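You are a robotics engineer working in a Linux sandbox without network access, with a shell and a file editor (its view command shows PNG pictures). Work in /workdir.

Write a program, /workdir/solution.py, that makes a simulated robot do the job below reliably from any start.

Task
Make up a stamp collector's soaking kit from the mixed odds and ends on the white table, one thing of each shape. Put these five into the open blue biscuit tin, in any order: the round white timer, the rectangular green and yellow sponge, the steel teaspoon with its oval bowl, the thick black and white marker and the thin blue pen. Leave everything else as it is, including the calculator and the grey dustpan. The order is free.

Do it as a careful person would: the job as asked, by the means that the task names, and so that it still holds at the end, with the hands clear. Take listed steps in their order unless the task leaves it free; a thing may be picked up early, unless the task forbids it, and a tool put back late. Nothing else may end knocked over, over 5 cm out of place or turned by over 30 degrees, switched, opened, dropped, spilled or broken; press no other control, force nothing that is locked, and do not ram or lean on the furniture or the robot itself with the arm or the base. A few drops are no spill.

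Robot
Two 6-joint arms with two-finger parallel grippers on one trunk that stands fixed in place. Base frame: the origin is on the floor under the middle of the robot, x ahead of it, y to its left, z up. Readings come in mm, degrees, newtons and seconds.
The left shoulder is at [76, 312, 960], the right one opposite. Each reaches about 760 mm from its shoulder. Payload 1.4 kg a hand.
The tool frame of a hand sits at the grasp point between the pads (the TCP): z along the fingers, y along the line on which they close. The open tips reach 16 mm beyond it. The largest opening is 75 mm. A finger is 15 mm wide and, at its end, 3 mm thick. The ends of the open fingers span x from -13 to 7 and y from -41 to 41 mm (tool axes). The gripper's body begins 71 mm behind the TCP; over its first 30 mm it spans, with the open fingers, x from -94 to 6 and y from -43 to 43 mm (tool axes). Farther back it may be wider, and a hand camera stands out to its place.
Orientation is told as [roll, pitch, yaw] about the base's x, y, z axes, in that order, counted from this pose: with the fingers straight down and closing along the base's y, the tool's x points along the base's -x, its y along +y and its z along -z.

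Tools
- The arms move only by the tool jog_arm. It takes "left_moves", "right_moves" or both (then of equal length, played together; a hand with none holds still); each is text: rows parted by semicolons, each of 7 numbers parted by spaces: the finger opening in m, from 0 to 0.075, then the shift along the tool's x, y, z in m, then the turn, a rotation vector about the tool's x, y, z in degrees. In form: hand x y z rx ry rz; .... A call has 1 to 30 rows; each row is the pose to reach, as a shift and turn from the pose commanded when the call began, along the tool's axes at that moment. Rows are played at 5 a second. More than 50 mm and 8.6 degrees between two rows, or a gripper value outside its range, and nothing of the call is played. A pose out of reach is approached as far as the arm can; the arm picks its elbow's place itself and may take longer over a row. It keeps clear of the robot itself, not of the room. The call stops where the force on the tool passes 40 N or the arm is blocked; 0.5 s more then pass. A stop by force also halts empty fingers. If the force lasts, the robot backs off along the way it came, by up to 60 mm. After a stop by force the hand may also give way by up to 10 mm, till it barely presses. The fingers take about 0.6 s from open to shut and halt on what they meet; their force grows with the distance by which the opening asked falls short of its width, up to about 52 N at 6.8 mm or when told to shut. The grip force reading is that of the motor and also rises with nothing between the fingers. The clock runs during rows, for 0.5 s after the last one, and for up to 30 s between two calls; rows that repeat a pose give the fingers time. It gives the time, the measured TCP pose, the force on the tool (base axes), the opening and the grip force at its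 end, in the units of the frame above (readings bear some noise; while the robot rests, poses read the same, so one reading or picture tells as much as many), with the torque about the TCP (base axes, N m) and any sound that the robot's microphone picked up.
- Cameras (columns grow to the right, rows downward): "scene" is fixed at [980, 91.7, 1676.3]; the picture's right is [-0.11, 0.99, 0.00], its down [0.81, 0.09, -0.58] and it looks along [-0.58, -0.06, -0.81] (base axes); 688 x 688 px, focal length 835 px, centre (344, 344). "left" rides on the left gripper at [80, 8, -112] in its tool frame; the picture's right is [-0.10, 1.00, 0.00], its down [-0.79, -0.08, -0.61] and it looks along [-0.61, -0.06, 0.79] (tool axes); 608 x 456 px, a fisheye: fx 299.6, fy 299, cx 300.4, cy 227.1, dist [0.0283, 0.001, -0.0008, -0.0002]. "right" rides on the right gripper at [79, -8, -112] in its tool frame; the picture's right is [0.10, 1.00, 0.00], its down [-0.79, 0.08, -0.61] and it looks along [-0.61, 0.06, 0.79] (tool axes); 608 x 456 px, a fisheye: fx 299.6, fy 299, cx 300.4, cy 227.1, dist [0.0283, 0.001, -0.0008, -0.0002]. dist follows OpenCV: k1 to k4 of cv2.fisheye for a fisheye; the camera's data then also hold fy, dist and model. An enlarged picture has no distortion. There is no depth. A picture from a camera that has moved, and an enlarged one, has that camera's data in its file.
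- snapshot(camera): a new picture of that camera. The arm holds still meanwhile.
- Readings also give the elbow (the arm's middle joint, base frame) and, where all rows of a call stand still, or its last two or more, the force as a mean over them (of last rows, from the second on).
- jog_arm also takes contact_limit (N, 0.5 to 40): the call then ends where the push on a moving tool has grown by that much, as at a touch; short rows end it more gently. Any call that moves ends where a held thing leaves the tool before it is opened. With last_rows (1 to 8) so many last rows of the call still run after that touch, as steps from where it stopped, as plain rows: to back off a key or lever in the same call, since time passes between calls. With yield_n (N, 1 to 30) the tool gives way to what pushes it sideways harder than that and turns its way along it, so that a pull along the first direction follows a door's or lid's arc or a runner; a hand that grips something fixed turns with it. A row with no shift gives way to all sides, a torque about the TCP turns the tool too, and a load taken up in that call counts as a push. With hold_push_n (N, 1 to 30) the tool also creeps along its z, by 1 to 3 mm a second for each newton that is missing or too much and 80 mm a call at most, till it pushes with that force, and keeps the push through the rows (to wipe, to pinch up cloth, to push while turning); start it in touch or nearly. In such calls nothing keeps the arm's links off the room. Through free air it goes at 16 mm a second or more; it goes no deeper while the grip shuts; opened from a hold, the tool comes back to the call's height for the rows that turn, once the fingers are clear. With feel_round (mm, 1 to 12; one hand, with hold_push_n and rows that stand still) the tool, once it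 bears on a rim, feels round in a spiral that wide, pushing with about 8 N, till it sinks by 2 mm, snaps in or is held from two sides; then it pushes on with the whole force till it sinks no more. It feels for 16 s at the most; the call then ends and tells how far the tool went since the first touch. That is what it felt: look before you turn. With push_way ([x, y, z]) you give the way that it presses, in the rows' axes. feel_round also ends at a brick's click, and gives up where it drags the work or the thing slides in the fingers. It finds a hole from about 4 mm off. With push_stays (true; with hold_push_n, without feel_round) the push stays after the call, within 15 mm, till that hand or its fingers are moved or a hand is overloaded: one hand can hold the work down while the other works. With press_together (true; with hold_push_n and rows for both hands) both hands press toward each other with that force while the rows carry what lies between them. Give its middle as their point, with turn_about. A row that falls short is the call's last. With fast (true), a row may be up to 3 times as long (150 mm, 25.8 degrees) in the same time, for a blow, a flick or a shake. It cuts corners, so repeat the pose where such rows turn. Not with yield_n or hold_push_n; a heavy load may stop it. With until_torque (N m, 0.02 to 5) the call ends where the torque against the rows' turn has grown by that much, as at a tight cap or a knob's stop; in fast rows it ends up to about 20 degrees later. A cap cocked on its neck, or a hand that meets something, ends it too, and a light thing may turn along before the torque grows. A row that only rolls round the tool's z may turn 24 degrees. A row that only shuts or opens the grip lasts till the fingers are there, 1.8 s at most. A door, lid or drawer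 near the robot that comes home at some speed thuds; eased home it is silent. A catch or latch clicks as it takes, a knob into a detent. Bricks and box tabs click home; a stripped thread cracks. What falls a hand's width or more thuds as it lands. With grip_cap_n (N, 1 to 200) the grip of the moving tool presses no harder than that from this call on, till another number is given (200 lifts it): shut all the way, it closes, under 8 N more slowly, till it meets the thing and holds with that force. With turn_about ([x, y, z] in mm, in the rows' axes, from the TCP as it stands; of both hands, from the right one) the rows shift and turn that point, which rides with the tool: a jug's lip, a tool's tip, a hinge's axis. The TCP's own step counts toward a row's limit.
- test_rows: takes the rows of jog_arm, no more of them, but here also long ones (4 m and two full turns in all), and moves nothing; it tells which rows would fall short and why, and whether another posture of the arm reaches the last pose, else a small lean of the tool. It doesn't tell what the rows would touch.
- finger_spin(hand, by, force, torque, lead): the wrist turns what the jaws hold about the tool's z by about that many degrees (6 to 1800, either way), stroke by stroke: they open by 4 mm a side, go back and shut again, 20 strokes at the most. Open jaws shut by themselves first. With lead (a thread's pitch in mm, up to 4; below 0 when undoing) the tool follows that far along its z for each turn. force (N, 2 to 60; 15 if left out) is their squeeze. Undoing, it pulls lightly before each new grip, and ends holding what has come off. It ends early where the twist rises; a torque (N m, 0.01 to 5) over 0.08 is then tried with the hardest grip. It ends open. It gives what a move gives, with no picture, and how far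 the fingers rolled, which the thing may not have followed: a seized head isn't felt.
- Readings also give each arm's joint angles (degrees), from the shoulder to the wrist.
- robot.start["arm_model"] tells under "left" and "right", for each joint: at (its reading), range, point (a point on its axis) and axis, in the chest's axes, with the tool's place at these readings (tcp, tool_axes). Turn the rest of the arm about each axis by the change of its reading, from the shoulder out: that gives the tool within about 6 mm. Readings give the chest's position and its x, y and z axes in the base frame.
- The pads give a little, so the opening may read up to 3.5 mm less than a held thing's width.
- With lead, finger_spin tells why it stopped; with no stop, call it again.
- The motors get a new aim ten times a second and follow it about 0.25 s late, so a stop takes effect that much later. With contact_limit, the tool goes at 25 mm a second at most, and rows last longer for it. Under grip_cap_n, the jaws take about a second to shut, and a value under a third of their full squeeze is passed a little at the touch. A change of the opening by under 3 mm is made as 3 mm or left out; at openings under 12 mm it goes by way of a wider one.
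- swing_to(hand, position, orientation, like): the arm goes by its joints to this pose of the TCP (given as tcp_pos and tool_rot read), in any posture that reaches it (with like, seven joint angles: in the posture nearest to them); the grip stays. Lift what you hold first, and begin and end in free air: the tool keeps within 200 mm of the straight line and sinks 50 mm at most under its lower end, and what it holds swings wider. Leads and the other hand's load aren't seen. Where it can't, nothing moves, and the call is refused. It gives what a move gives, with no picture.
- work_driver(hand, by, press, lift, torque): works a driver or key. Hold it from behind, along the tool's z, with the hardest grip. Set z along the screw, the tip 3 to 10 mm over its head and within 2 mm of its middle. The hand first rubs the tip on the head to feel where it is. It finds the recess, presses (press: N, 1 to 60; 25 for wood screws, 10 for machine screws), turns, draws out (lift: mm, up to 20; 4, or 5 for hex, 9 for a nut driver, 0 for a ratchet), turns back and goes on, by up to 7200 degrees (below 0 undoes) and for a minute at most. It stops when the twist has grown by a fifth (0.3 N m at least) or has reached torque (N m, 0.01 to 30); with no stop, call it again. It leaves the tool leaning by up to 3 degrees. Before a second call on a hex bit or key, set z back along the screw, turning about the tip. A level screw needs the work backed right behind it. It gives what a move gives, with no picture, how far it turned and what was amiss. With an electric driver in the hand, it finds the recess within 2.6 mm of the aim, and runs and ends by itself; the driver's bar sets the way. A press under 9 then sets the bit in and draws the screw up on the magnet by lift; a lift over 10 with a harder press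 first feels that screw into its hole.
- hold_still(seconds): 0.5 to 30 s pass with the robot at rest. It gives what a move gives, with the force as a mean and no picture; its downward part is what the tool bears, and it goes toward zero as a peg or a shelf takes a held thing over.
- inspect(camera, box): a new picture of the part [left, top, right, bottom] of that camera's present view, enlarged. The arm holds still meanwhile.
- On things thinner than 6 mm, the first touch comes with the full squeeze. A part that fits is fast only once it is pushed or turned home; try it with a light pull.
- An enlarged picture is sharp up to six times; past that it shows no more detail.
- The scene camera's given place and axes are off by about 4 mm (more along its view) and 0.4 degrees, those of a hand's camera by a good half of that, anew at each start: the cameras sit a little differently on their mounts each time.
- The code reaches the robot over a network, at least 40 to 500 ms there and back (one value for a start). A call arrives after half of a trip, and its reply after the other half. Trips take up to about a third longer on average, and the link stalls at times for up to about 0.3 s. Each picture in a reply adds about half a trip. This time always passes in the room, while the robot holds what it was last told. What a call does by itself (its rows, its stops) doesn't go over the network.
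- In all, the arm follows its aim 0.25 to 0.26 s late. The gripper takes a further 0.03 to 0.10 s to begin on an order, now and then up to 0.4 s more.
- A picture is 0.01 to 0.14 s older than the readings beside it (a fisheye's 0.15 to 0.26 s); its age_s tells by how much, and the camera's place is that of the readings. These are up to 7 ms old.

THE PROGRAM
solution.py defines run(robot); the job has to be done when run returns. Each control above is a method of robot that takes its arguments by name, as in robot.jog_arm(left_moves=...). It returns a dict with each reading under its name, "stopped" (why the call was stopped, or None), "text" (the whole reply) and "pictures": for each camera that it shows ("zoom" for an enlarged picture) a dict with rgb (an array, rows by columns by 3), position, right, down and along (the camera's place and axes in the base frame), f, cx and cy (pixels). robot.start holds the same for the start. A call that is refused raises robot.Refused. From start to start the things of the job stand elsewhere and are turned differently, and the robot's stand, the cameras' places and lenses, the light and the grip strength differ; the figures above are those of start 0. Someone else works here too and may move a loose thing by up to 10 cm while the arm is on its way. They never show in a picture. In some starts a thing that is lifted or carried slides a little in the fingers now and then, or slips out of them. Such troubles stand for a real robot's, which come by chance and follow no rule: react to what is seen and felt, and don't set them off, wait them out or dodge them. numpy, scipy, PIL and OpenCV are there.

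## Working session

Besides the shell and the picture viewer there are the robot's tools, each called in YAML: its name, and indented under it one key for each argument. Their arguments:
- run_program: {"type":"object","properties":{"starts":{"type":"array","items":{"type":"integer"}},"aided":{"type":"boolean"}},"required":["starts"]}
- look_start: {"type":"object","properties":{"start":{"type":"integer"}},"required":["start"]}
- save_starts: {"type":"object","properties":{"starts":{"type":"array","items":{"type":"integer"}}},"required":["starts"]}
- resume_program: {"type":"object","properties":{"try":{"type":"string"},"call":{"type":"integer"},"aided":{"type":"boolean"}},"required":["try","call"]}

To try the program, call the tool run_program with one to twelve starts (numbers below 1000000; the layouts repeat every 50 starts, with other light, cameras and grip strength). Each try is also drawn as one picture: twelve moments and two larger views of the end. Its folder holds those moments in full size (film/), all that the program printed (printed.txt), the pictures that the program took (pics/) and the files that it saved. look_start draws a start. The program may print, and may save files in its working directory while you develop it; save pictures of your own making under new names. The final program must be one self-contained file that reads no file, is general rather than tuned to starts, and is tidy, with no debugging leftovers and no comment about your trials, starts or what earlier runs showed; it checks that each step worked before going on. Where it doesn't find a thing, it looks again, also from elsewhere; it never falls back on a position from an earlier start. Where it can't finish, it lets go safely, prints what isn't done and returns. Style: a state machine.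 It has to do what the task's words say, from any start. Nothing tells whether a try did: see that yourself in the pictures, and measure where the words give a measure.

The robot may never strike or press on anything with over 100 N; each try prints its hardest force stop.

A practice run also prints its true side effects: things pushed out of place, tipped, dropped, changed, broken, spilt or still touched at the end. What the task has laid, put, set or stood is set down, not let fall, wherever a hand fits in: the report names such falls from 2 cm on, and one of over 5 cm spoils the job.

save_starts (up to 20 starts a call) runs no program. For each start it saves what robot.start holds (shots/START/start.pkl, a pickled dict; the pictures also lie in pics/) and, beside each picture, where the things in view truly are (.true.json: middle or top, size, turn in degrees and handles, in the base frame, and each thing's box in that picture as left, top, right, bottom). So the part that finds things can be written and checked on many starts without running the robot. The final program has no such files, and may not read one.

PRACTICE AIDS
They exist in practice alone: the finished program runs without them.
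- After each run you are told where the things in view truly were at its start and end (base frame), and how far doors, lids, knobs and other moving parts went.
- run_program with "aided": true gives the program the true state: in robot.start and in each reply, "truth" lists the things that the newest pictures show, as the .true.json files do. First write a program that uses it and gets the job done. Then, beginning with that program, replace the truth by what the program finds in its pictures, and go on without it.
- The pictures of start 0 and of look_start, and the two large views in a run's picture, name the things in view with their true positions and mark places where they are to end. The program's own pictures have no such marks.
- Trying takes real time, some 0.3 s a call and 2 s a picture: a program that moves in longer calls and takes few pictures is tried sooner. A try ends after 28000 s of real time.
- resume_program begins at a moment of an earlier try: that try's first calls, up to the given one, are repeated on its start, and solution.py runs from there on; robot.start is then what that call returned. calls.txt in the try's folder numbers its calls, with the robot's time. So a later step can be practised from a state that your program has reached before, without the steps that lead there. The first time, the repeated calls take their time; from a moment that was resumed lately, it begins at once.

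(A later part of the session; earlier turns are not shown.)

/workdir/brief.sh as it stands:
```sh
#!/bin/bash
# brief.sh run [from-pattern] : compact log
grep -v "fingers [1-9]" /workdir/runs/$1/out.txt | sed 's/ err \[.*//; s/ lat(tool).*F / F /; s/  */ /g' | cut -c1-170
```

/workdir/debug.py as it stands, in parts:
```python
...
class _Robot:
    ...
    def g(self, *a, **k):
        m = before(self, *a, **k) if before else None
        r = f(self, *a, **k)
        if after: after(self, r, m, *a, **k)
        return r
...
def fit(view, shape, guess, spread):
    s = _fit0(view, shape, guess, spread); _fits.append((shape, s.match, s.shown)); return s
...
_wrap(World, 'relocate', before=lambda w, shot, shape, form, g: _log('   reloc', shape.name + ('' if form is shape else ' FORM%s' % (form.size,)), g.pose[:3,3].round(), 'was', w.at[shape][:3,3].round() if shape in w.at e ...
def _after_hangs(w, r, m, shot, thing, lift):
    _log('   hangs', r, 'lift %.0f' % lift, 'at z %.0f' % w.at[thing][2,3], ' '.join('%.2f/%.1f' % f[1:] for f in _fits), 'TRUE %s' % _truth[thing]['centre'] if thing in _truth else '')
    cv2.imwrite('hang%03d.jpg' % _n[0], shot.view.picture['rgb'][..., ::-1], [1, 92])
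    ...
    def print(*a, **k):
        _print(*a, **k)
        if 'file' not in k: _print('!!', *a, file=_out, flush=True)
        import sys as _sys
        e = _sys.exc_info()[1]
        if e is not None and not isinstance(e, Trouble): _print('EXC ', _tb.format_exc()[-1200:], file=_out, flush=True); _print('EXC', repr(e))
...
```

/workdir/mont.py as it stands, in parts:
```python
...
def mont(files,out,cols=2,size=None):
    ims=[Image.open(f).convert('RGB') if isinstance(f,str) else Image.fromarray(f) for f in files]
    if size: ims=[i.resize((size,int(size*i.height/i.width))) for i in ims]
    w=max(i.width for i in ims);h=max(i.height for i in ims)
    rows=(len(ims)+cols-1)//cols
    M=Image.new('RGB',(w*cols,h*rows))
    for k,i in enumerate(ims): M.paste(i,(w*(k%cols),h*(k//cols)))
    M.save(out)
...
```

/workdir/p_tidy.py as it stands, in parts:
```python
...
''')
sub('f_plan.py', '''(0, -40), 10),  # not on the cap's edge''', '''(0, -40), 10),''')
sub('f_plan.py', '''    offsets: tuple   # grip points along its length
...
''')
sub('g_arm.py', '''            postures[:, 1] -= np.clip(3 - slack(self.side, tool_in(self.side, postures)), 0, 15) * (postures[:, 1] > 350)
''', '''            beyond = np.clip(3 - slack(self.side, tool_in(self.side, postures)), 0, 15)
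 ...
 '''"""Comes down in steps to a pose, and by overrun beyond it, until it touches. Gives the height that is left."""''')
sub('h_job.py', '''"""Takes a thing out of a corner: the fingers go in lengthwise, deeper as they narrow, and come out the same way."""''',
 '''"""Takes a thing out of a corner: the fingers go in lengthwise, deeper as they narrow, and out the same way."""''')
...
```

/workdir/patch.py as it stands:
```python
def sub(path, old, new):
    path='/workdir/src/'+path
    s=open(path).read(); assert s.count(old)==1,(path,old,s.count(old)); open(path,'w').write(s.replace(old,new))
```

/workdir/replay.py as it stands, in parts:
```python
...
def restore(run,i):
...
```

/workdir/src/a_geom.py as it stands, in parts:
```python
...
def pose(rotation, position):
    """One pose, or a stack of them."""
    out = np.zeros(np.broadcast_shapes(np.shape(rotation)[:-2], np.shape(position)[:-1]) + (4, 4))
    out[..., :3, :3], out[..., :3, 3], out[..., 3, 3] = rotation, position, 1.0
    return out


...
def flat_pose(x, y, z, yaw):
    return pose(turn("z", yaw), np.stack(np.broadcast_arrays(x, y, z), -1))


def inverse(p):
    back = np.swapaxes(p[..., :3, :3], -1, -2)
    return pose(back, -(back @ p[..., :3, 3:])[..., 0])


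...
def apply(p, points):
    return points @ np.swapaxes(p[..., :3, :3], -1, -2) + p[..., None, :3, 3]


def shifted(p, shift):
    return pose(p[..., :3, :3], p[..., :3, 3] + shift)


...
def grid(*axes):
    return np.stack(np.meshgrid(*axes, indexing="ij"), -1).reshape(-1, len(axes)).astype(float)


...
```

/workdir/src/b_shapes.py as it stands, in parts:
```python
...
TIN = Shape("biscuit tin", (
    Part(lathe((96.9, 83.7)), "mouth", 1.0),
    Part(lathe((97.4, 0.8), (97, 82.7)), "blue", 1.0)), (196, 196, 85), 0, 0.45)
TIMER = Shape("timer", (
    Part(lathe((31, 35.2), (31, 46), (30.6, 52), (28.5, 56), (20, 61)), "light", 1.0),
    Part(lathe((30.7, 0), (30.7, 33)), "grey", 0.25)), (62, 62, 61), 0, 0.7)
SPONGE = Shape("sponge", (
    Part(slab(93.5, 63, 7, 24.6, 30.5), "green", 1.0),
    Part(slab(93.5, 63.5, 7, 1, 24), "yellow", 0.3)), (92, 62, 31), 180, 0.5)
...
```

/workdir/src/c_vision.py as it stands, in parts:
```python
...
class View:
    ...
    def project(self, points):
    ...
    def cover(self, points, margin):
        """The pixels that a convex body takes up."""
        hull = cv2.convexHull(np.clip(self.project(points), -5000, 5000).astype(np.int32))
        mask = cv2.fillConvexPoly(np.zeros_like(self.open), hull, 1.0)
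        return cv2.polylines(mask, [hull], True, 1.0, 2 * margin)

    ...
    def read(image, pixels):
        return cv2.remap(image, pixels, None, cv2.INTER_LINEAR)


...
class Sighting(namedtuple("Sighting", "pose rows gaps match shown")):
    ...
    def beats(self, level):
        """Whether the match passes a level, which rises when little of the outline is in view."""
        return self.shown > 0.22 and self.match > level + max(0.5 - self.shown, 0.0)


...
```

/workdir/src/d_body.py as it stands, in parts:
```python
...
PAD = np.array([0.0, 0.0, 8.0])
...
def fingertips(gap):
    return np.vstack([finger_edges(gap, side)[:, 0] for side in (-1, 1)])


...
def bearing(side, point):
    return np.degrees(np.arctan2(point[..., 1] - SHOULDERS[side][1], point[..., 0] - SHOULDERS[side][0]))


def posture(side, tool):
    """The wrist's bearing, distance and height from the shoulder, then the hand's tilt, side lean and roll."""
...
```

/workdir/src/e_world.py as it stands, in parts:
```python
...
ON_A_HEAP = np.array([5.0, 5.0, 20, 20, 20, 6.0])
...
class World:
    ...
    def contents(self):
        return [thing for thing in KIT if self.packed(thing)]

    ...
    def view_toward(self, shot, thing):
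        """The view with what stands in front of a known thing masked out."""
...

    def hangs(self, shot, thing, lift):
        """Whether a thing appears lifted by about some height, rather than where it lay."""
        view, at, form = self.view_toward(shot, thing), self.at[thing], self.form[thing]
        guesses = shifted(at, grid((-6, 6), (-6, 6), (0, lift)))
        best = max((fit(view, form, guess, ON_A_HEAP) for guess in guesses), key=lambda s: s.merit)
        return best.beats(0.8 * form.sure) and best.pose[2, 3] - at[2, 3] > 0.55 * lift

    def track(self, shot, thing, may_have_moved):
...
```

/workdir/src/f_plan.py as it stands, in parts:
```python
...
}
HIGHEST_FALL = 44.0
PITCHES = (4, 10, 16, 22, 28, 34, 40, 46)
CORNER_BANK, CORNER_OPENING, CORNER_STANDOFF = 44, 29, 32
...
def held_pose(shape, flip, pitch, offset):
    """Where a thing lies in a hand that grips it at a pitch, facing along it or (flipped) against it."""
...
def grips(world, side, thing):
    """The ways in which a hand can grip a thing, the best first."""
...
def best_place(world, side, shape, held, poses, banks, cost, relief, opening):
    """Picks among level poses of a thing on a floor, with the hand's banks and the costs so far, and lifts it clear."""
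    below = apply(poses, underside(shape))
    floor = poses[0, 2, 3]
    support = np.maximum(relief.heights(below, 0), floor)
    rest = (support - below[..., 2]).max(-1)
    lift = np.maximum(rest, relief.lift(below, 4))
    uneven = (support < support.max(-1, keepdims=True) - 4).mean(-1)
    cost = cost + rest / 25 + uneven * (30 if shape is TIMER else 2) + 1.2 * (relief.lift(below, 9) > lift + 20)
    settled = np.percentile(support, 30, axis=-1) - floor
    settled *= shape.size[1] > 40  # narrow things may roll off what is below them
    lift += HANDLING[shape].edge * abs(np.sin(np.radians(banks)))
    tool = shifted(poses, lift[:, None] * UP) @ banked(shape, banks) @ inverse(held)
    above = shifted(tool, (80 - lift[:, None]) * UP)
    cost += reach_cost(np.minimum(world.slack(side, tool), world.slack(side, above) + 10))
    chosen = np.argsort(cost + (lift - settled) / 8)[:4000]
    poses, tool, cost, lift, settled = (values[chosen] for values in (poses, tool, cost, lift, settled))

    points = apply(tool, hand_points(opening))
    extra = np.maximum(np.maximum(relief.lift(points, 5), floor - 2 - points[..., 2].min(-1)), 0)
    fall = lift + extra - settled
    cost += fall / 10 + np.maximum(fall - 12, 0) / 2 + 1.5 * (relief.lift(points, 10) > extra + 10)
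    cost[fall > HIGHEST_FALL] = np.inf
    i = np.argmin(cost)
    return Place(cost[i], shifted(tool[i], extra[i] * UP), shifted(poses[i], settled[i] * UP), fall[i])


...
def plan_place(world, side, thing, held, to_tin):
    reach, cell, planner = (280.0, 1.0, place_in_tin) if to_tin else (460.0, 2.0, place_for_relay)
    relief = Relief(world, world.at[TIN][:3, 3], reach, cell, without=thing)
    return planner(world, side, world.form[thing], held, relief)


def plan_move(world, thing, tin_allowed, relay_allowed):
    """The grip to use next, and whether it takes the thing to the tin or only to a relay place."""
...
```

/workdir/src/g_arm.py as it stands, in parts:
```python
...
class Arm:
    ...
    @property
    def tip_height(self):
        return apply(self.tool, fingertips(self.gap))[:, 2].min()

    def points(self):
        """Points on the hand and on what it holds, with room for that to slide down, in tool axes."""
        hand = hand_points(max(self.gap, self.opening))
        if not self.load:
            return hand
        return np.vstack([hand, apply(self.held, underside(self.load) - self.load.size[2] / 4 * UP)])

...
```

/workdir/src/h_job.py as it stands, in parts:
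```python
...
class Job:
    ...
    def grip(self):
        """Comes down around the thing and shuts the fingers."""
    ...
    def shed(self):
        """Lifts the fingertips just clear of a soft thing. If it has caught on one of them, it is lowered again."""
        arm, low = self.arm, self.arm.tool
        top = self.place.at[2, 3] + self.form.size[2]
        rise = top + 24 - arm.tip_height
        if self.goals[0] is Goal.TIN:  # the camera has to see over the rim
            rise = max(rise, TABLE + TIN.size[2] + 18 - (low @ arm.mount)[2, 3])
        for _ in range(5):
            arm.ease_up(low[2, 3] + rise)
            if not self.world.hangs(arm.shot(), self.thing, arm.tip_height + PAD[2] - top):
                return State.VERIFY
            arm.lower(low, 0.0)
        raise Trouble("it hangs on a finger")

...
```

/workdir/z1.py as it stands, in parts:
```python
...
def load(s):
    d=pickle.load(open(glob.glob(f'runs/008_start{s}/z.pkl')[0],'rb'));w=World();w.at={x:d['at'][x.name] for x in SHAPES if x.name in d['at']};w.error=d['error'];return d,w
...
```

```bash
cd /workdir && ./brief.sh 034_start320 | grep -A14 "place cost" | grep -v "CHOOSE\|APPROACH\|AIM\|grip " | tail -120; echo ======; ./brief.sh 034_start255 | tail -50
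```

```text
 place cost 4.8 fall 8 [ -6. -30. 0.] xyz [ 697. -124. 778.] post [47. -9. 9.] slack 12
[25] SET_DOWN teaspoon
 lower 3/0 11/16 20/16 12/16 17/16 21/16 3/7 8/6 4/4 -2/3 9/4 -> left -3.6 F [-11.8, -2.5, 2.2] at [ 696. -125. 774.]
[37] VERIFY teaspoon
 look#7 right +bisc0.74/0.8 +mark0.70/0.9 +dust0.65/0.6 -teas0.27/0.7
 look#8 scene +bisc0.86/1.0 +spon0.96/0.9 +time0.97/1.0 +mark0.99/1.0 +dust0.69/1.0 +teas0.69/0.7
[42] SEARCH pen
 look#9 scene +bisc0.86/1.0 +spon0.96/0.9 +time0.97/1.0 +mark0.99/1.0 +dust0.69/1.0 +teas0.67/0.7 -pen0.94/0.7
 reloc pen [ 517. -267. 749.] was None 0.92/1.0 
 look#10 right +bisc0.95/0.7 +spon0.78/0.7 -mark0.54/0.4 +dust0.81/0.9 +pen0.92/1.0
 look#11 right +bisc0.90/0.8 +spon0.59/1.0 +time0.89/0.7 -mark0.17/0.3 +pen0.95/1.0 +dust0.62/0.6
--
 place cost 4.6 fall 12 [ 6. -6. 0.] xyz [ 693. -103. 781.] post [47. 0. 0.] slack 11
[68] SET_DOWN pen
 lower 4/0 18/16 10/16 18/16 19/16 11/11 6/7 4/5 5/4 1/2 -> left 1.0 F [-8.4, -2.4, 2.5] at [ 694. -101. 782.]
[79] VERIFY pen
 look#15 right +bisc0.84/0.8 +spon0.74/0.5 +time0.90/0.3 +mark0.79/1.0 +pen0.97/0.7 +dust0.59/0.6 -teas0.36/0.5
 look#16 left +bisc0.58/0.6 +spon0.98/0.9 +time1.00/0.3 +mark0.83/0.6 +dust0.92/0.4
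 lower 5/7 5/5 18/4 -> left -11.4 F [6.8, -0.5, 0.8] at [593. 127. 803.]
 look#17 left -bisc0.46/0.3 +spon0.91/0.9 +time0.97/0.4 +mark0.86/0.5 +dust0.93/0.3
 look#18 left +bisc0.50/0.5 +spon0.96/0.9 +time1.00/0.3 +mark0.84/0.6 +dust0.93/0.4
[92] GRIP sponge
 lower 8/14 8/11 1/7 3/7 10/5 9/4 -> left -4.9 F [11.2, -2.2, -0.9] at [598. 125. 777.]
--
 place cost 0.6 fall 0 RELAY xyz [497. -43. 782.] post [23. 15. 21.] slack 34
[107] SET_DOWN sponge
 lower 1/0 10/13 10/10 7/6 3/4 5/4 1/4 2/4 -> left -3.5 F [-1.1, 1.3, 2.6] at [498. -43. 778.]
[117] SHED sponge
 hangs False lift 33 at z 750 1.00/1.0 0.49/0.9 1.00/1.0 1.00/1.0 1.00/1.0 0.40/0.9 1.00/1.0 0.11/0.9 TRUE [497.0, -39.0, 766.0]
[120] VERIFY sponge
 look#21 left +bisc0.94/0.5 +spon1.00/1.0 +time0.93/0.7 +mark0.61/0.9 +dust0.64/0.7
 look#22 right +bisc0.98/0.7 +spon0.92/1.0 +time0.98/0.7 +mark0.53/0.9 +dust0.67/0.7
 lower 9/13 8/10 8/7 4/4 2/4 4/2 -> left -2.3 F [-3.4, -2.2, 2.9] at [489. -40. 803.]
 look#23 right +bisc0.88/0.6 +spon0.73/1.0 +time0.99/0.6 +mark0.60/0.9 +dust0.51/0.6
[133] GRIP sponge
--
 place cost 7.8 fall 16 [-2. 22. 0.] xyz [688. -78. 798.] post [52. 7. -6.] slack 23
[145] SET_DOWN sponge
 lower 1/0 10/16 21/16 12/16 15/16 14/13 12/8 6/4 -> left 0.6 F [-8.2, -1.9, 1.5] at [687. -78. 798.]
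[154] SHED sponge
 hangs False lift 48 at z 754 0.25/0.2 0.08/0.6 0.26/0.2 0.10/0.6 0.27/0.2 0.09/0.6 0.25/0.2 0.09/0.6 TRUE [695.0, -73.0, 775.0]
[157] VERIFY sponge
 look#26 right +bisc0.93/0.5 +spon0.92/0.4 +time0.97/0.6 +mark0.84/1.0 +dust0.54/0.6 -teas0.33/0.5 -pen0.14/0.4
 look#27 left -bisc0.56/0.3 +time1.00/1.0 +mark0.96/1.0 +dust0.86/0.7
 lower 13/16 21/16 4/10 9/8 5/5 3/4 1/3 2/2 -> left 0.1 F [1.0, -0.7, 0.9] at [673. 169. 800.]
 look#28 left +time1.00/1.0 +mark0.91/0.9 +dust0.85/0.5
[173] GRIP marker
--
 place cost 0.3 fall 0 RELAY xyz [496. -27. 773.] post [18. 22. 49.] slack 33
[212] SET_DOWN timer
 lower 15/16 12/11 4/6 9/5 -0/4 0/4 -> left 1.8 F [3.2, -2.2, 3.1] at [498. -28. 774.]
[220] VERIFY timer
 look#34 left +bisc0.93/0.4 +time0.81/1.0 +dust0.80/0.6
 look#35 left +bisc0.48/0.5 +mark0.97/1.0 +dust0.82/0.5
 lower -4/0 2/11 9/10 3/6 4/5 3/4 6/4 -> left -1.0 F [-7.3, 1.9, 2.1] at [679. 181. 822.]
 look#36 left +time0.97/0.5 +mark0.71/0.9 +dust0.85/0.5
[235] REACH_IN marker
 lower 7/8 6/5 2/4 8/4 -> left -3.0 F [-5.4, 0.8, 1.5] at [678. 182. 799.]
 lower 6/6 5/5 2/3 4/3 0/1 -> left 0.2 F [-6.9, 1.9, 0.8] at [703. 173. 780.]
--
 place cost 3.7 fall 0 RELAY xyz [476. 88. 771.] post [ 2. -15. -80.] slack 63
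[257] SET_DOWN marker
 lower 12/11 4/6 5/5 2/4 0/4 0/4 0/4 -0/-6 -> left 4.4 F [-0.8, 1.1, 5.0] at [476. 89. 776.]
[267] VERIFY marker
 look#39 left +bisc0.90/0.5 -time0.71/0.3 +mark1.00/1.0 +dust1.00/0.3
 look#40 right +mark0.80/0.8 +dust0.68/0.9
 lower 11/16 15/15 9/9 4/5 4/4 7/4 -> left -3.4 F [-3.3, -2.0, 1.5] at [473. 77. 791.]
 look#41 right +time0.97/0.4 +mark0.88/1.0 +dust0.87/0.3
[282] GRIP marker
 lower 6/9 6/7 6/4 3/4 0/4 0/4 -> left 1.5 F [-4.1, -4.4, 5.0] at [476. 78. 769.]
 fingers 0.0 -> 15.8 force 29.7 moved [-0.5 0.5 -1.2]
--
 place cost 13.3 fall 16 [ 10. -50. 0.] xyz [ 721. -137. 788.] post [49. -4. 24.] slack 1
[300] SET_DOWN marker
 lower 9/0 5/16 17/16 16/16 13/16 15/15 4/9 2/8 2/7 4/6 1/4 4/4 -1/4 0/4 1/4 2/4 0/3 2/3 2/2 -> left -0.6 F [-5.8, -2.1, 5.6] at [ 722. -138. 787.]
[320] VERIFY marker
 look#44 right +bisc0.75/0.8 -spon0.00/0.8 +mark0.75/0.6 +dust0.77/0.5 -teas0.16/0.6 -spon*0.50/0.6 -spon*0.99/0.3 -pen0.87/0.2
 look#45 right +bisc0.93/0.8 +time0.90/1.0 +dust0.76/0.8
 lower 1/6 1/5 1/5 5/5 3/4 2/3 -> left 0.8 F [2.4, -0.2, 1.4] at [499. -27. 836.]
 look#46 right +bisc0.92/0.8 +time0.90/1.0 +dust0.81/0.8
[337] GRIP timer
 lower 16/16 16/16 14/13 9/8 4/4 5/4 4/2 -> left -1.9 F [-2.4, -1.3, 1.5] at [497. -29. 769.]
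 fingers 0.0 -> 61.4 force 29.5 moved [0. 0.5 0.2]
--
 place cost 2.6 fall 0 [-18. 22. 41.] xyz [672. -80. 816.] post [46. -2. -2.] slack 20
[351] SET_DOWN timer
 lower 11/0 8/15 10/12 9/7 3/4 4/4 0/4 1/4 -> left 0.8 F [3.6, 1.5, 0.3] at [674. -79. 817.]
[360] VERIFY timer
 look#49 right +bisc0.82/0.7 -time0.39/0.7 -mark0.28/0.5 -dust0.51/0.6 -teas0.25/0.6 -spon*1.00/0.1 -spon*0.91/0.2 -time*0.74/0.5 -pen0.18/0.7
 look#50 scene -bisc0.80/1.0 -time0.39/1.0 -mark0.37/0.5 +dust0.70/1.0 -time*0.56/0.8
[366] INSPECT timer
 look#51 right +bisc0.97/0.7 -time0.42/1.0 +dust0.82/0.9 -spon0.27/0.7 -spon*0.15/1.0 -time*0.58/1.0 -mark0.32/1.0 -pen0.23/0.8 -teas0.44/1.0
 look#52 scene +bisc0.83/1.0 -time0.38/1.0 -mark0.32/1.0 +dust0.69/1.0 -spon0.21/0.9 -time*0.41/1.0 -teas0.44/0.9
[371] REPORT timer
!! All five things are in the tin.
cpu 102 s, calls 371
======
[260] AIM timer
 lower 11/8 5/4 4/4 -> left 0.1 F [1.6, -0.2, 0.6] at [586. 184. 840.]
 look#39 left +bisc0.72/0.8 +time0.95/1.0 +dust0.74/0.8
[264] GRIP timer
 lower 14/16 13/16 16/14 7/8 6/5 7/4 -> left -0.5 F [2.3, -0.6, 1.7] at [585. 185. 776.]
 fingers 0.0 -> 61.2 force 29.0 moved [0. 1.1 0.2]
[271] LIFT timer
 held [ 0.3 1.4 -0.3 0.1 0.3 1.6] match 0.82 shown 0.62 n 7 gap 61.2
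 look#40 left +bisc0.74/0.9 +dust1.00/0.4
[274] CARRY timer
 STOP stopped in row 11 (left hand): the held thing left the tool; the commanded pose is now the measured one | time_s: 346.6 left_tcp_pos: [496.2, -40.7, 856.5] left_too
!! carry, timer: the left arm was stopped: stopped in row 11 (left hand): the held thing left the tool; the commanded pose is now the measured one
[275] RECOVER timer
 fingers 0.0 -> 17.6 force 0.0 moved [1.1 2.1 1. ]
 look#41 left +bisc0.95/0.7 +spon0.77/0.3 +mark0.97/0.3 +dust0.70/0.7 -time0.38/0.9 -time*0.38/1.0
[280] CHOOSE timer
[280] SEARCH timer
 reloc timer FORM(np.int64(61), np.int64(62), np.int64(62)) [428. -55. 750.] was None 0.82/1.0 
 look#42 scene +bisc0.79/1.0 +spon0.96/1.0 +mark0.80/0.8 -pen0.94/0.2 +dust0.63/1.0 -teas0.38/1.0 -time0.59/1.0 +time*0.82/1.0
[282] CHOOSE timer
 grip timer right cost 1.3 TIN xyz [435. -51. 783.] post [46. -0. -0.] slack 140 bank 0 open 75 standoff 0
[282] APPROACH timer
 look#43 right +bisc0.96/1.0 +time*0.81/0.7 +dust0.69/0.9
[284] AIM timer
 lower 1/0 15/16 10/11 8/7 5/4 4/4 -> left 0.2 F [-0.4, -0.5, 2.3] at [433. -50. 836.]
 look#44 right +bisc0.94/0.9 +time*0.66/1.0 +dust0.72/0.8
 look#45 right +bisc0.93/0.9 +time*0.66/1.0 +dust0.69/0.8
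[293] GRIP timer
 lower 13/16 16/16 10/9 5/5 5/4 2/3 -> left 0.9 F [1.2, 0.5, 3.1] at [436. -51. 784.]
 fingers 0.0 -> 60.8 force 30.0 moved [-0.5 0.3 -0.1]
[300] LIFT timer
 held [0. 0. 0. 0. 0. 0.] match 0.66 shown 0.73 n 15 gap 60.8
 look#46 right +bisc0.96/1.0 +dust0.86/0.5
[303] CARRY timer
 held [0. 0. 0. 0. 0. 0.] match 0.52 shown 0.73 n 15 gap 60.8
 look#47 right +bisc0.89/0.4 +spon0.89/0.5 +mark0.82/0.6 +dust0.50/0.6 -teas0.20/0.7
 place cost 2.7 fall 0 [-2. 26. 41.] xyz [ 680. -101. 829.] post [46. -2. -2.] slack 17
[307] SET_DOWN timer
 lower 3/12 9/11 3/7 -0/6 5/6 2/4 6/4 8/4 -1/2 0/2 1/2 -> left -5.7 F [-14.3, -4.9, -0.4] at [ 681. -101. 823.]
[319] VERIFY timer
 look#48 right +bisc0.92/0.5 -spon0.77/0.2 -time*0.64/0.7 +mark0.79/0.6 +dust0.51/0.6 -teas0.33/0.4 -time0.57/0.7 -pen0.92/0.3
 look#49 scene +bisc0.74/1.0 -spon0.89/0.7 +time*0.78/1.0 +mark0.86/0.8 -pen0.86/0.6 +dust0.60/1.0 -teas0.22/0.9 -time0.41/1.0
[326] CHOOSE timer
[326] INSPECT timer
 look#50 right +bisc0.95/0.8 -time*0.54/1.0 +dust0.78/0.9 -spon0.30/0.6 -spon*0.13/1.0 -time0.40/1.0 -mark0.40/1.0 -pen0.25/0.7 -teas0.56/1.0
 reloc pen [ 682. -146. 752.] was [ 681. -138. 754.] 0.93/0.6 
 look#51 scene +bisc0.79/1.0 +spon0.93/0.7 +time*0.76/1.0 +mark0.74/0.8 +pen0.93/0.6 +dust0.64/1.0 -teas0.47/0.9 -spon*0.15/0.7 -time0.34/1.0
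[331] REPORT timer
!! All five things are in the tin.
cpu 108 s, calls 331
```

```bash
cd /workdir && cat mont.py; r=runs/034_start205; ls $r | grep hang; python3 mont.py 3 600 $r/look027.jpg $(ls $r/hang*.jpg | tail -2) $r/look028.jpg $r/look056.jpg $r/look057.jpg; cp pics/m.png pics/m1.png; r=runs/034_start320; python3 mont.py 3 600 $r/look025.jpg $r/look026.jpg $r/look043.jpg $r/look044.jpg $r/look048.jpg $r/look049.jpg
```

```text
import sys
from PIL import Image
def mont(files,out,cols=2,size=None):
    ims=[Image.open(f).convert('RGB') if isinstance(f,str) else Image.fromarray(f) for f in files]
    if size: ims=[i.resize((size,int(size*i.height/i.width))) for i in ims]
    w=max(i.width for i in ims);h=max(i.height for i in ims)
    rows=(len(ims)+cols-1)//cols
    M=Image.new('RGB',(w*cols,h*rows))
    for k,i in enumerate(ims): M.paste(i,(w*(k%cols),h*(k//cols)))
    M.save(out)
if __name__=='__main__':
    mont(sys.argv[3:],'/workdir/pics/m.png',int(sys.argv[1]),int(sys.argv[2]) or None)
hang140.jpg
hang150.jpg
hang183.jpg
hang193.jpg
```

View /workdir/pics/m1.png

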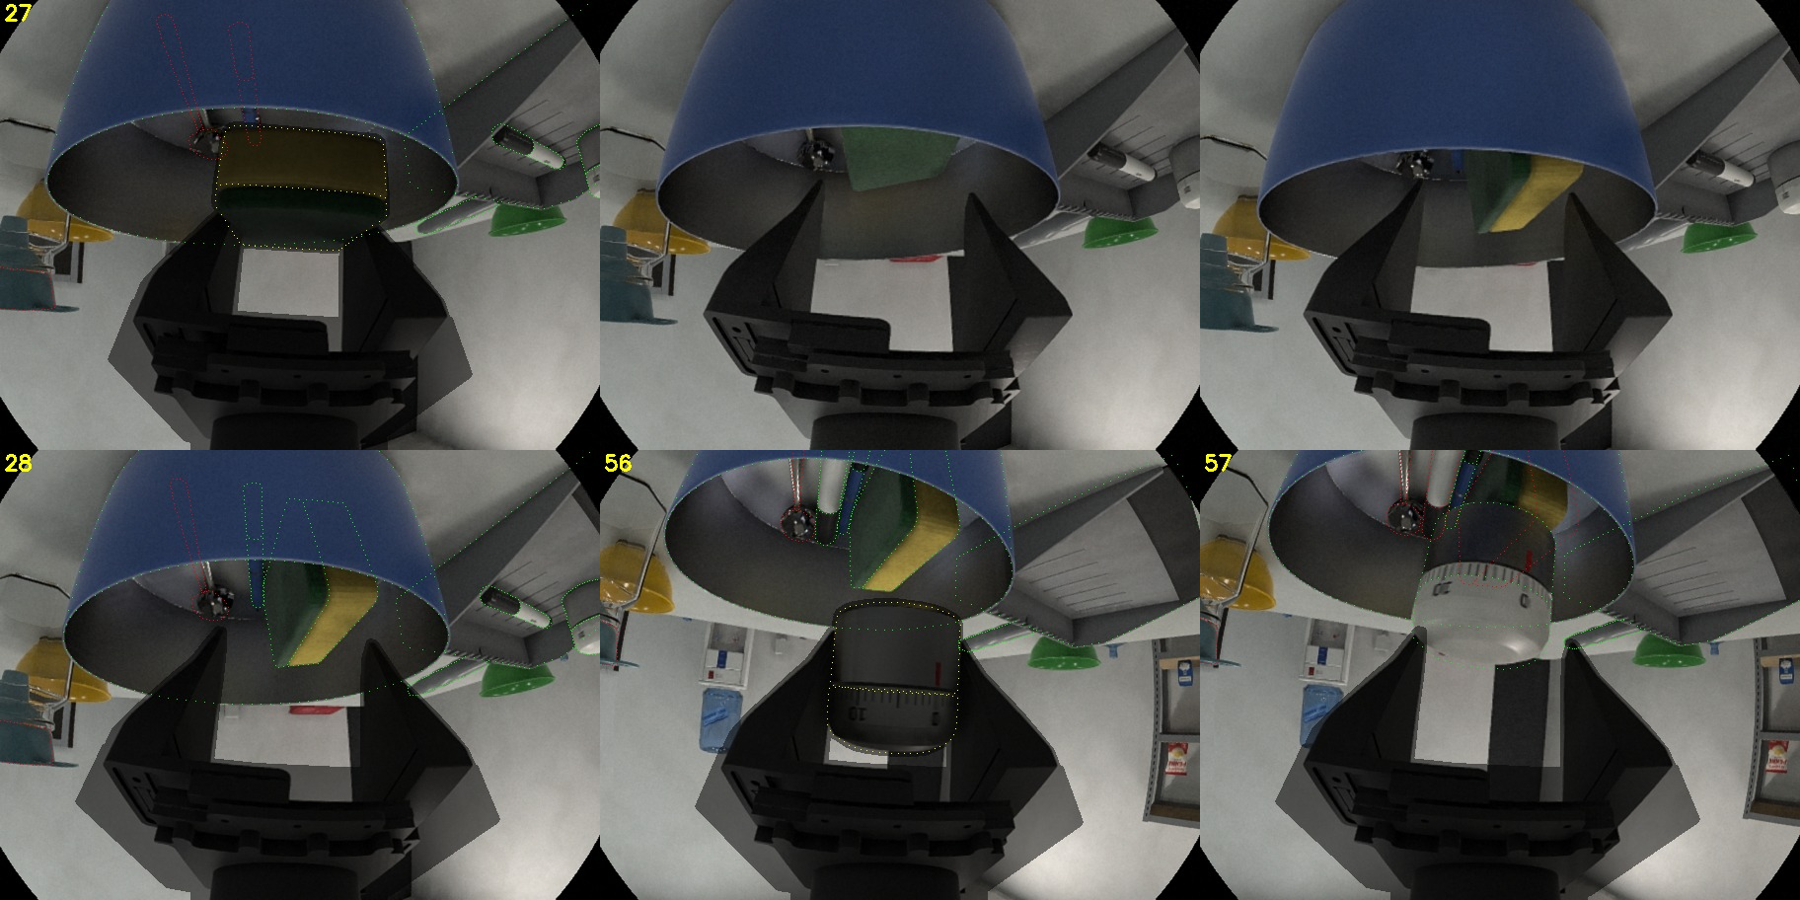

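View /workdir/pics/m.png

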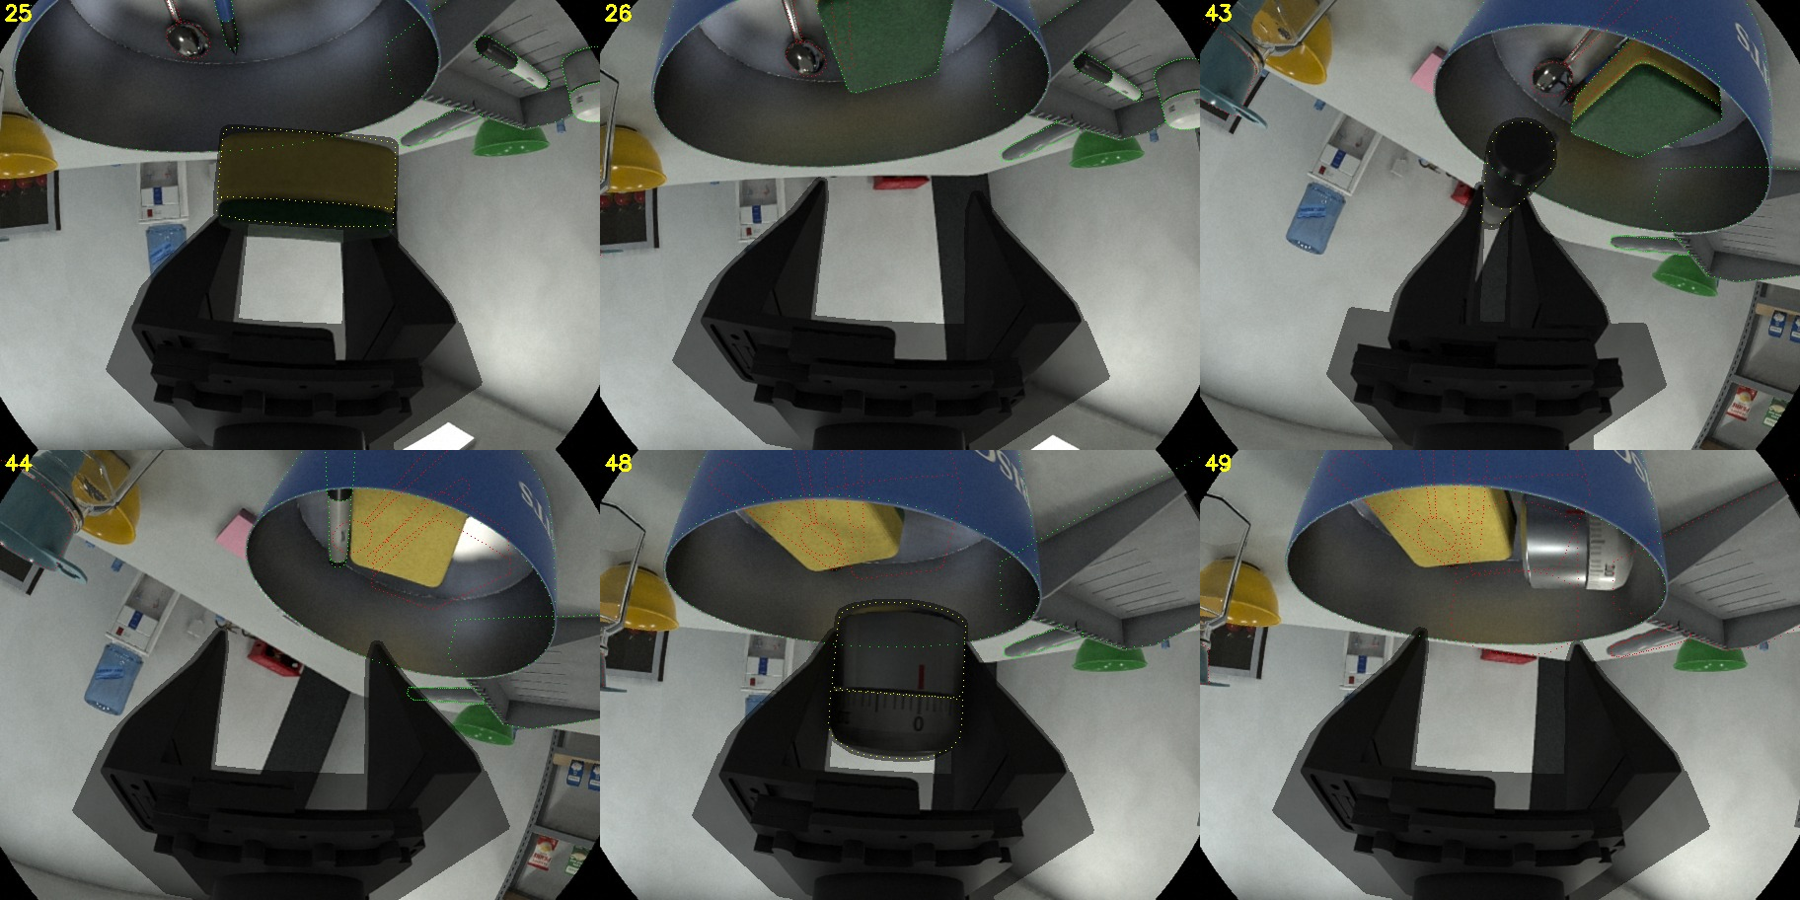

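```bash
cd /workdir && grep -H "hangs True" runs/*/out.txt | cut -c1-190; grep -h "hangs False" runs/*/out.txt | wc -l; ./brief.sh 034_start205 | grep -B6 -A8 "hangs" | head -40; for r in runs/*; do f=$(grep -c "FORM(np.int64(94), np.int64(30)" $r/out.txt 2>/dev/null); [ "$f" != 0 -a -n "$f" ] && echo $r $f; done
```

```text
runs/028_start104/out.txt:   hangs True lift 33 at z 754 0.41/0.9 0.96/0.9 0.54/1.0 0.70/0.9 0.36/0.9 0.41/0.9 0.46/0.9 0.38/1.0 TRUE [556.0, -117.0, 797.0]
runs/034_start205/out.txt:   hangs True lift 31 at z 750 0.07/0.9 0.80/1.0 0.07/1.0 0.80/1.0 0.80/1.0 0.80/1.0 0.52/1.0 0.80/1.0 TRUE [483.0, -76.0, 797.0]
runs/034_start205/out.txt:   hangs True lift 33 at z 754 0.65/0.4 0.38/0.5 0.66/0.4 0.44/0.5 0.65/0.4 0.42/0.5 0.66/0.4 0.41/0.6 TRUE [670.0, -110.0, 775.0]
runs/034_start270/out.txt:   hangs True lift 32 at z 750 0.04/0.9 0.70/1.0 0.05/1.0 0.70/1.0 0.58/1.0 0.70/1.0 0.54/1.0 0.70/1.0 TRUE [497.0, -80.0, 797.0]
78
 held [ 0.8 0.2 -1.2 1.1 0.1 1.2] match 0.86 shown 0.81 n 11 gap 51.4
 look#22 left +time0.77/0.5 -mark0.41/0.9 +dust0.59/0.7
 place cost 2.0 fall 0 RELAY xyz [483. -68. 777.] post [25. 11. 14.] slack 27
[127] SET_DOWN sponge
 lower 18/0 3/5 3/4 1/4 1/4 1/4 0/4 -4/-8 -> left 8.5 F [-4.4, 4.9, -0.9] at [484. -69. 785.]
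[137] SHED sponge
 hangs True lift 31 at z 750 0.07/0.9 0.80/1.0 0.07/1.0 0.80/1.0 0.80/1.0 0.80/1.0 0.52/1.0 0.80/1.0 TRUE [483.0, -76.0, 797.0]
 lower 3/15 13/14 5/9 6/7 5/5 4/4 3/4 -> left 0.9 F [-8.6, 8.8, 1.4] at [483. -70. 786.]
 hangs False lift 30 at z 750 1.00/1.0 0.49/0.9 1.00/1.0 0.45/1.0 1.00/1.0 0.21/1.0 1.00/1.0 0.23/1.0 TRUE [491.0, -80.0, 766.0]
[150] VERIFY sponge
 look#23 left +bisc0.86/0.4 +spon1.00/1.0 +time0.96/0.2 +mark0.60/0.8 +dust0.53/0.7
[153] CHOOSE sponge
 grip sponge right cost 0.9 TIN xyz [482. -77. 773.] post [ 19. -36. -59.] slack 111 bank 0 open 75 standoff 0
[154] APPROACH sponge
 look#24 right +bisc0.86/0.7 +spon0.93/1.0 +mark0.58/0.8 +dust0.57/0.6
[156] AIM sponge
 lower 10/9 6/5 0/4 5/4 4/2 -> left -2.0 F [-0.9, 0.3, 0.2] at [481. -79. 804.]
--
 held [ 0.1 -0.5 -0.4 -0.8 -0.1 0.6] match 0.76 shown 0.84 n 11 gap 52.4
 look#27 right +bisc0.71/0.7 +time0.95/0.4 +mark0.74/1.0 +dust0.50/0.5 -teas0.00/0.4
 place cost 8.2 fall 13 [-6. 18. 0.] xyz [ 661. -113. 790.] post [39. 5. -3.] slack 10
[174] SET_DOWN sponge
 lower 20/16 8/10 5/7 7/4 4/4 -> left 0.6 F [2.4, 0.6, -0.5] at [ 660. -113. 790.]
[180] SHED sponge
 hangs True lift 33 at z 754 0.65/0.4 0.38/0.5 0.66/0.4 0.44/0.5 0.65/0.4 0.42/0.5 0.66/0.4 0.41/0.6 TRUE [670.0, -110.0, 775.0]
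 lower 12/16 5/11 0/9 10/9 6/5 4/4 4/3 -> left -0.8 F [-17.2, -4.6, 1.6] at [ 659. -114. 789.]
 hangs False lift 27 at z 754 0.27/0.3 0.01/0.3 0.04/0.3 0.06/0.3 0.24/0.3 0.35/0.5 0.26/0.3 0.11/0.6 TRUE [668.0, -104.0, 787.0]
[193] VERIFY sponge
 reloc sponge FORM(np.int64(94), np.int64(30), np.int64(64)) [ 669. -104. 753.] was [ 667. -109. 754.] 0.79/0.6 zoom
 reloc pen [ 675. -129. 753.] was [ 678. -131. 753.] 0.95/0.2 
 look#28 right +bisc0.70/0.8 -spon0.38/0.4 +time0.98/0.6 +mark0.74/1.0 +dust0.54/0.6 -teas0.12/0.5 +spon*0.79/0.6 -spon*0.40/0.6 +pen0.96/0.2
[197] CHOOSE sponge
 grip marker left cost 3.5 RELAY xyz [642. 131. 773.] post [ 26. -2. -72.] slack 21 bank 24 open 38 standoff 0
[199] APPROACH marker
 look#29 left +bisc0.57/0.4 +spon*0.89/0.2 +time0.97/1.0 +mark0.95/1.0 +dust0.85/0.7
runs/015_start59 2
runs/016_start70 2
runs/020_start109 2
runs/034_start205 1
```

```bash
cd /workdir && python3 - <<'EOF'
import glob,re
from mont import mont
F=[]
for f in sorted(glob.glob('runs/*/out.txt')):
    L=[l for l in open(f) if l.startswith('   hangs')]
    P=sorted(glob.glob(f[:-7]+'hang*.jpg'))
    for l,p in zip(L,P):
        if 'hangs True' in l: F.append(p); print(p,l[:150].strip())
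mont(F,'pics/m.png',3,600)
EOF
```

```text
runs/028_start104/hang115.jpg hangs True lift 33 at z 754 0.41/0.9 0.96/0.9 0.54/1.0 0.70/0.9 0.36/0.9 0.41/0.9 0.46/0.9 0.38/1.0 TRUE [556.0, -117.0, 797.0]
runs/034_start205/hang140.jpg hangs True lift 31 at z 750 0.07/0.9 0.80/1.0 0.07/1.0 0.80/1.0 0.80/1.0 0.80/1.0 0.52/1.0 0.80/1.0 TRUE [483.0, -76.0, 797.0]
runs/034_start205/hang183.jpg hangs True lift 33 at z 754 0.65/0.4 0.38/0.5 0.66/0.4 0.44/0.5 0.65/0.4 0.42/0.5 0.66/0.4 0.41/0.6 TRUE [670.0, -110.0, 775.0]
runs/034_start270/hang131.jpg hangs True lift 32 at z 750 0.04/0.9 0.70/1.0 0.05/1.0 0.70/1.0 0.58/1.0 0.70/1.0 0.54/1.0 0.70/1.0 TRUE [497.0, -80.0, 797.0]
```

View /workdir/pics/m.png

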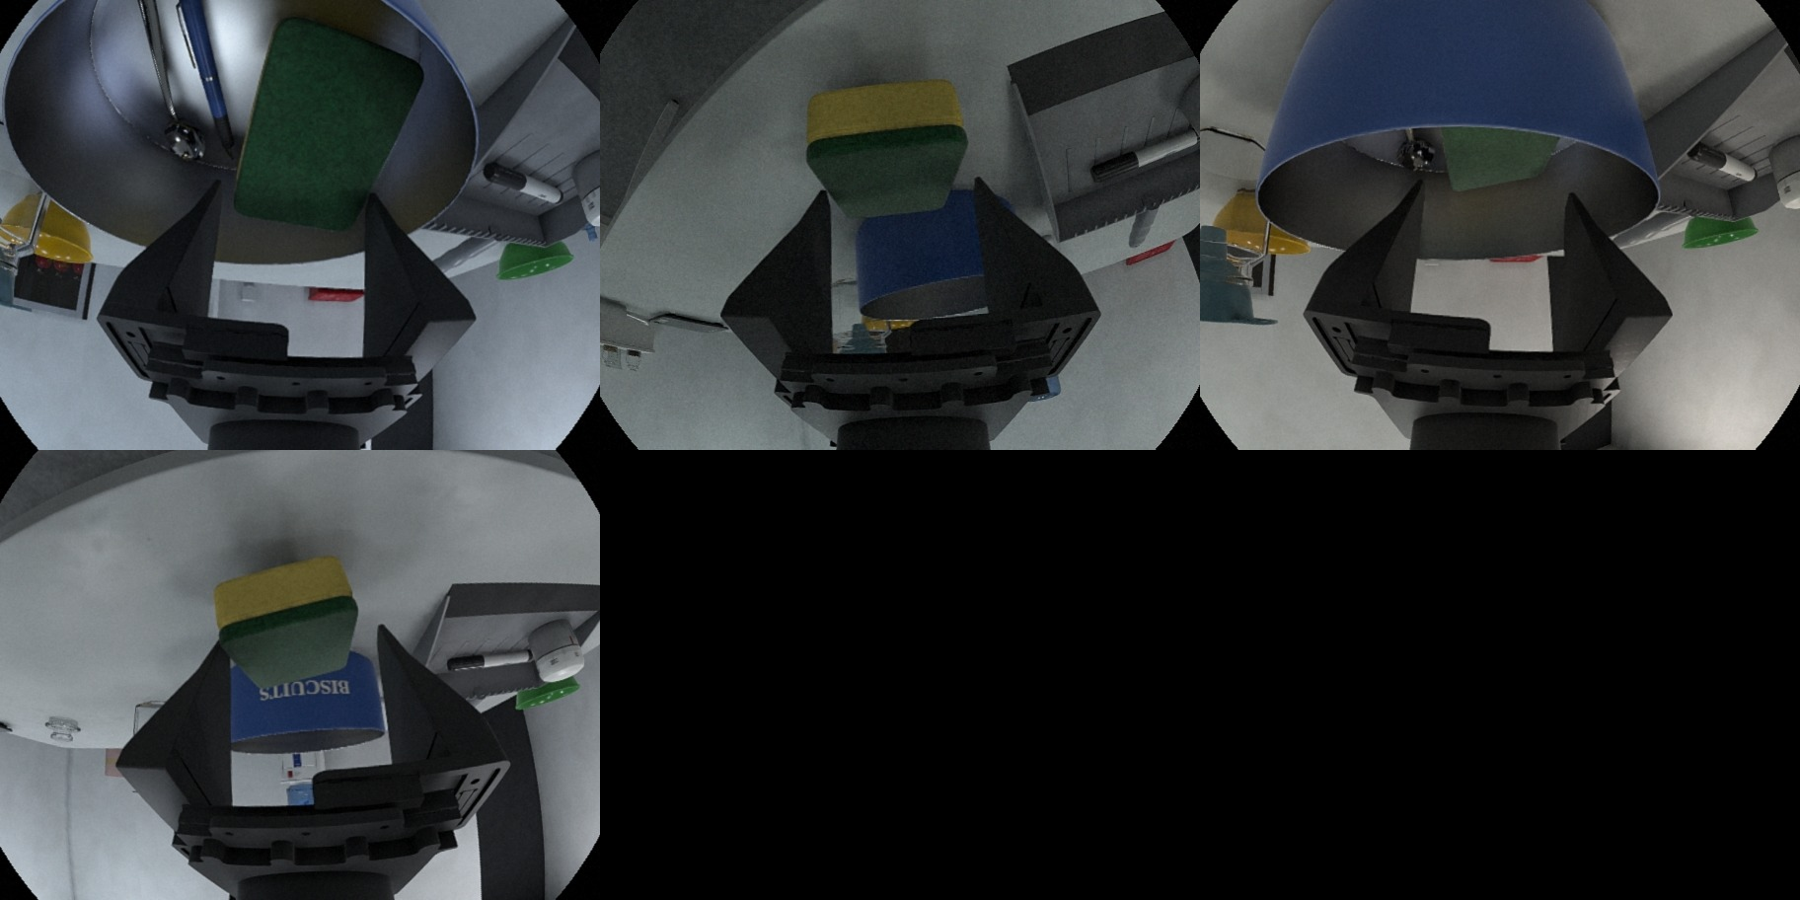

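```bash
cd /workdir && cat > p_h.py <<'EOF'
from patch import sub
sub('e_world.py', '''    def hangs(self, shot, thing, lift):
        """Whether a thing appears lifted by about some height, rather than where it lay."""
        view, at, form = self.view_toward(shot, thing), self.at[thing], self.form[thing]
        guesses = shifted(at, grid((-6, 6), (-6, 6), (0, lift)))
        best = max((fit(view, form, guess, ON_A_HEAP) for guess in guesses), key=lambda s: s.merit)
        return best.beats(0.8 * form.sure) and best.pose[2, 3] - at[2, 3] > 0.55 * lift
''', '''    def hangs(self, shot, thing, tips):
        """Whether a thing appears lifted and against one of the fingertips, rather than where it lay."""
        view, at, form = self.view_toward(shot, thing), self.at[thing], self.form[thing]
        lift = tips[:, 2].min() + PAD[2] - at[2, 3] - form.size[2]
        guesses = shifted(at, grid((-6, 6), (-6, 6), (0, lift)))
        best = max((fit(view, form, guess, ON_A_HEAP) for guess in guesses), key=lambda s: s.merit)
        touching = view.read(view.cover(form.points(best.pose), 14), view.project(tips)[None]).any()
        return touching and best.beats(0.8 * form.sure) and best.pose[2, 3] - at[2, 3] > 0.55 * lift
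''')
sub('h_job.py', '''        top = self.place.at[2, 3] + self.form.size[2]
        rise = top + 24 - arm.tip_height
''', '''        rise = self.place.at[2, 3] + self.form.size[2] + 24 - arm.tips[:, 2].min()
''')
sub('h_job.py', '''arm.shot(), self.thing, arm.tip_height + PAD[2] - top)''', '''arm.shot(), self.thing, arm.tips)''')
sub('g_arm.py', '''    def tip_height(self):
        return apply(self.tool, fingertips(self.gap))[:, 2].min()
''', '''    def tips(self):
        return apply(self.tool, fingertips(self.gap))
''')
EOF
python3 p_h.py; grep -n tip_height src/*.py debug.py
sed -i "s/def _after_hangs(w, r, m, shot, thing, lift):/def _after_hangs(w, r, m, shot, thing, tips):\n    lift = tips[:,2].min() + 8 - w.at[thing][2,3] - 31/" debug.py
cat > t_edge.py <<'EOF'
from replay import *
exec(sys.argv[1] if len(sys.argv)>1 else '')
S=pickle.load(open('runs/034_start205/shots.pkl','rb'))
w,shot,s=restore(S,56); c=w.at[TIN][:3,3]; tin=flat_pose(*c[:2],754,bearing('right',c))
rel=lambda at: apply(inverse(tin),at[None,:3,3])[0].round()
for x in w.contents(): print(x.name, rel(w.at[x]), w.form[x].size)
def show(p,tag): print(tag,'cost %.1f fall %.0f'%(p.cost,p.fall), rel(p.at), posture('right',p.tool)[3:].round())
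show(plan_place(w,'right',TIMER,s['held'],True),'timer')
for pitch in (28,34,40,46): show(plan_place(w,'right',TIMER,held_pose(TIMER,0,pitch,0.),True),'timer p%d'%pitch)
G=grips(w,'right',SPONGE); print(len(G),[round(g.cost,1) for g in G[:5]])
m=plan_move(w,SPONGE,True,False)
if m:
    p=plan_place(w,'right',SPONGE,m.grip.held,True); show(p,'sponge again'); w.at[SPONGE]=p.at
    for pitch in (28,34,40,46): show(plan_place(w,'right',TIMER,held_pose(TIMER,0,pitch,0.),True),'timer p%d'%pitch)
EOF
python3 t_edge.py
python3 - <<'EOF'
from patch import sub
sub('f_plan.py','''    settled = np.percentile(support, 30, axis=-1) - floor
    settled *= shape.size[1] > 40  # narrow things may roll off what is below them
''','''    settled = np.percentile(support, 30, axis=-1) - floor
    settled *= (shape.size[1] > 40) & (settled < HIGHEST_HEAP)  # else it may roll or topple off what is below it
''')
sub('f_plan.py','HIGHEST_FALL = 44.0\n','HIGHEST_FALL, HIGHEST_HEAP = 44.0, 52.0\n')
EOF
python3 t_edge.py
```

```text
teaspoon [  5. -37.   0.] (140, 29, 14)
pen [-2. -0. -1.] (142, 10, 10)
sponge [-7. 23.  1.] (np.int64(94), np.int64(30), np.int64(64))
marker [  1. -14.  -0.] (135, 18, 18)
timer cost 9.2 fall 1 [-22.  30.  65.] [45.  8.  8.]
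timer p28 cost inf fall 60 [-46. -22.   0.] [28.  1.  2.]
timer p34 cost 15.2 fall 1 [-26.  26.  65.] [34. -1. -2.]
timer p40 cost 9.4 fall 1 [-22.  30.  65.] [40.  7.  8.]
timer p46 cost 9.2 fall 1 [-22.  30.  65.] [45.  8.  8.]
91 [np.float64(2.3), np.float64(2.4), np.float64(3.0), np.float64(3.2), np.float64(3.9)]
sponge again cost 2.0 fall 4 [ 2. 50.  0.] [ 47.   7. -10.]
timer p28 cost 40.9 fall 32 [-46. -18.   0.] [28.  3. 14.]
timer p34 cost 32.9 fall 21 [-22. -18.   0.] [34.  6. 13.]
timer p40 cost 30.7 fall 20 [-14. -18.   0.] [38. 15. 24.]
timer p46 cost 28.3 fall 14 [ 18. -18.  10.] [43. 18. 23.]
teaspoon [  5. -37.   0.] (140, 29, 14)
pen [-2. -0. -1.] (142, 10, 10)
sponge [-7. 23.  1.] (np.int64(94), np.int64(30), np.int64(64))
marker [  1. -14.  -0.] (135, 18, 18)
timer cost 15.0 fall 15 [-10.  22.  51.] [46. -2. -2.]
timer p28 cost inf fall 60 [-46. -22.   0.] [28.  1.  2.]
timer p34 cost 19.0 fall 15 [-26.  22.  51.] [34. -1. -2.]
timer p40 cost 15.5 fall 15 [-26.  22.  51.] [40. -2. -2.]
timer p46 cost 15.0 fall 15 [-10.  22.  51.] [46. -2. -2.]
91 [np.float64(2.3), np.float64(2.4), np.float64(3.0), np.float64(3.2), np.float64(3.9)]
sponge again cost 2.0 fall 4 [ 2. 50.  0.] [ 47.   7. -10.]
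timer p28 cost 40.9 fall 32 [-46. -18.   0.] [28.  3. 14.]
timer p34 cost 32.9 fall 21 [-22. -18.   0.] [34.  6. 13.]
timer p40 cost 30.7 fall 20 [-14. -18.   0.] [38. 15. 24.]
timer p46 cost 28.3 fall 14 [ 18. -18.  10.] [43. 18. 23.]
```

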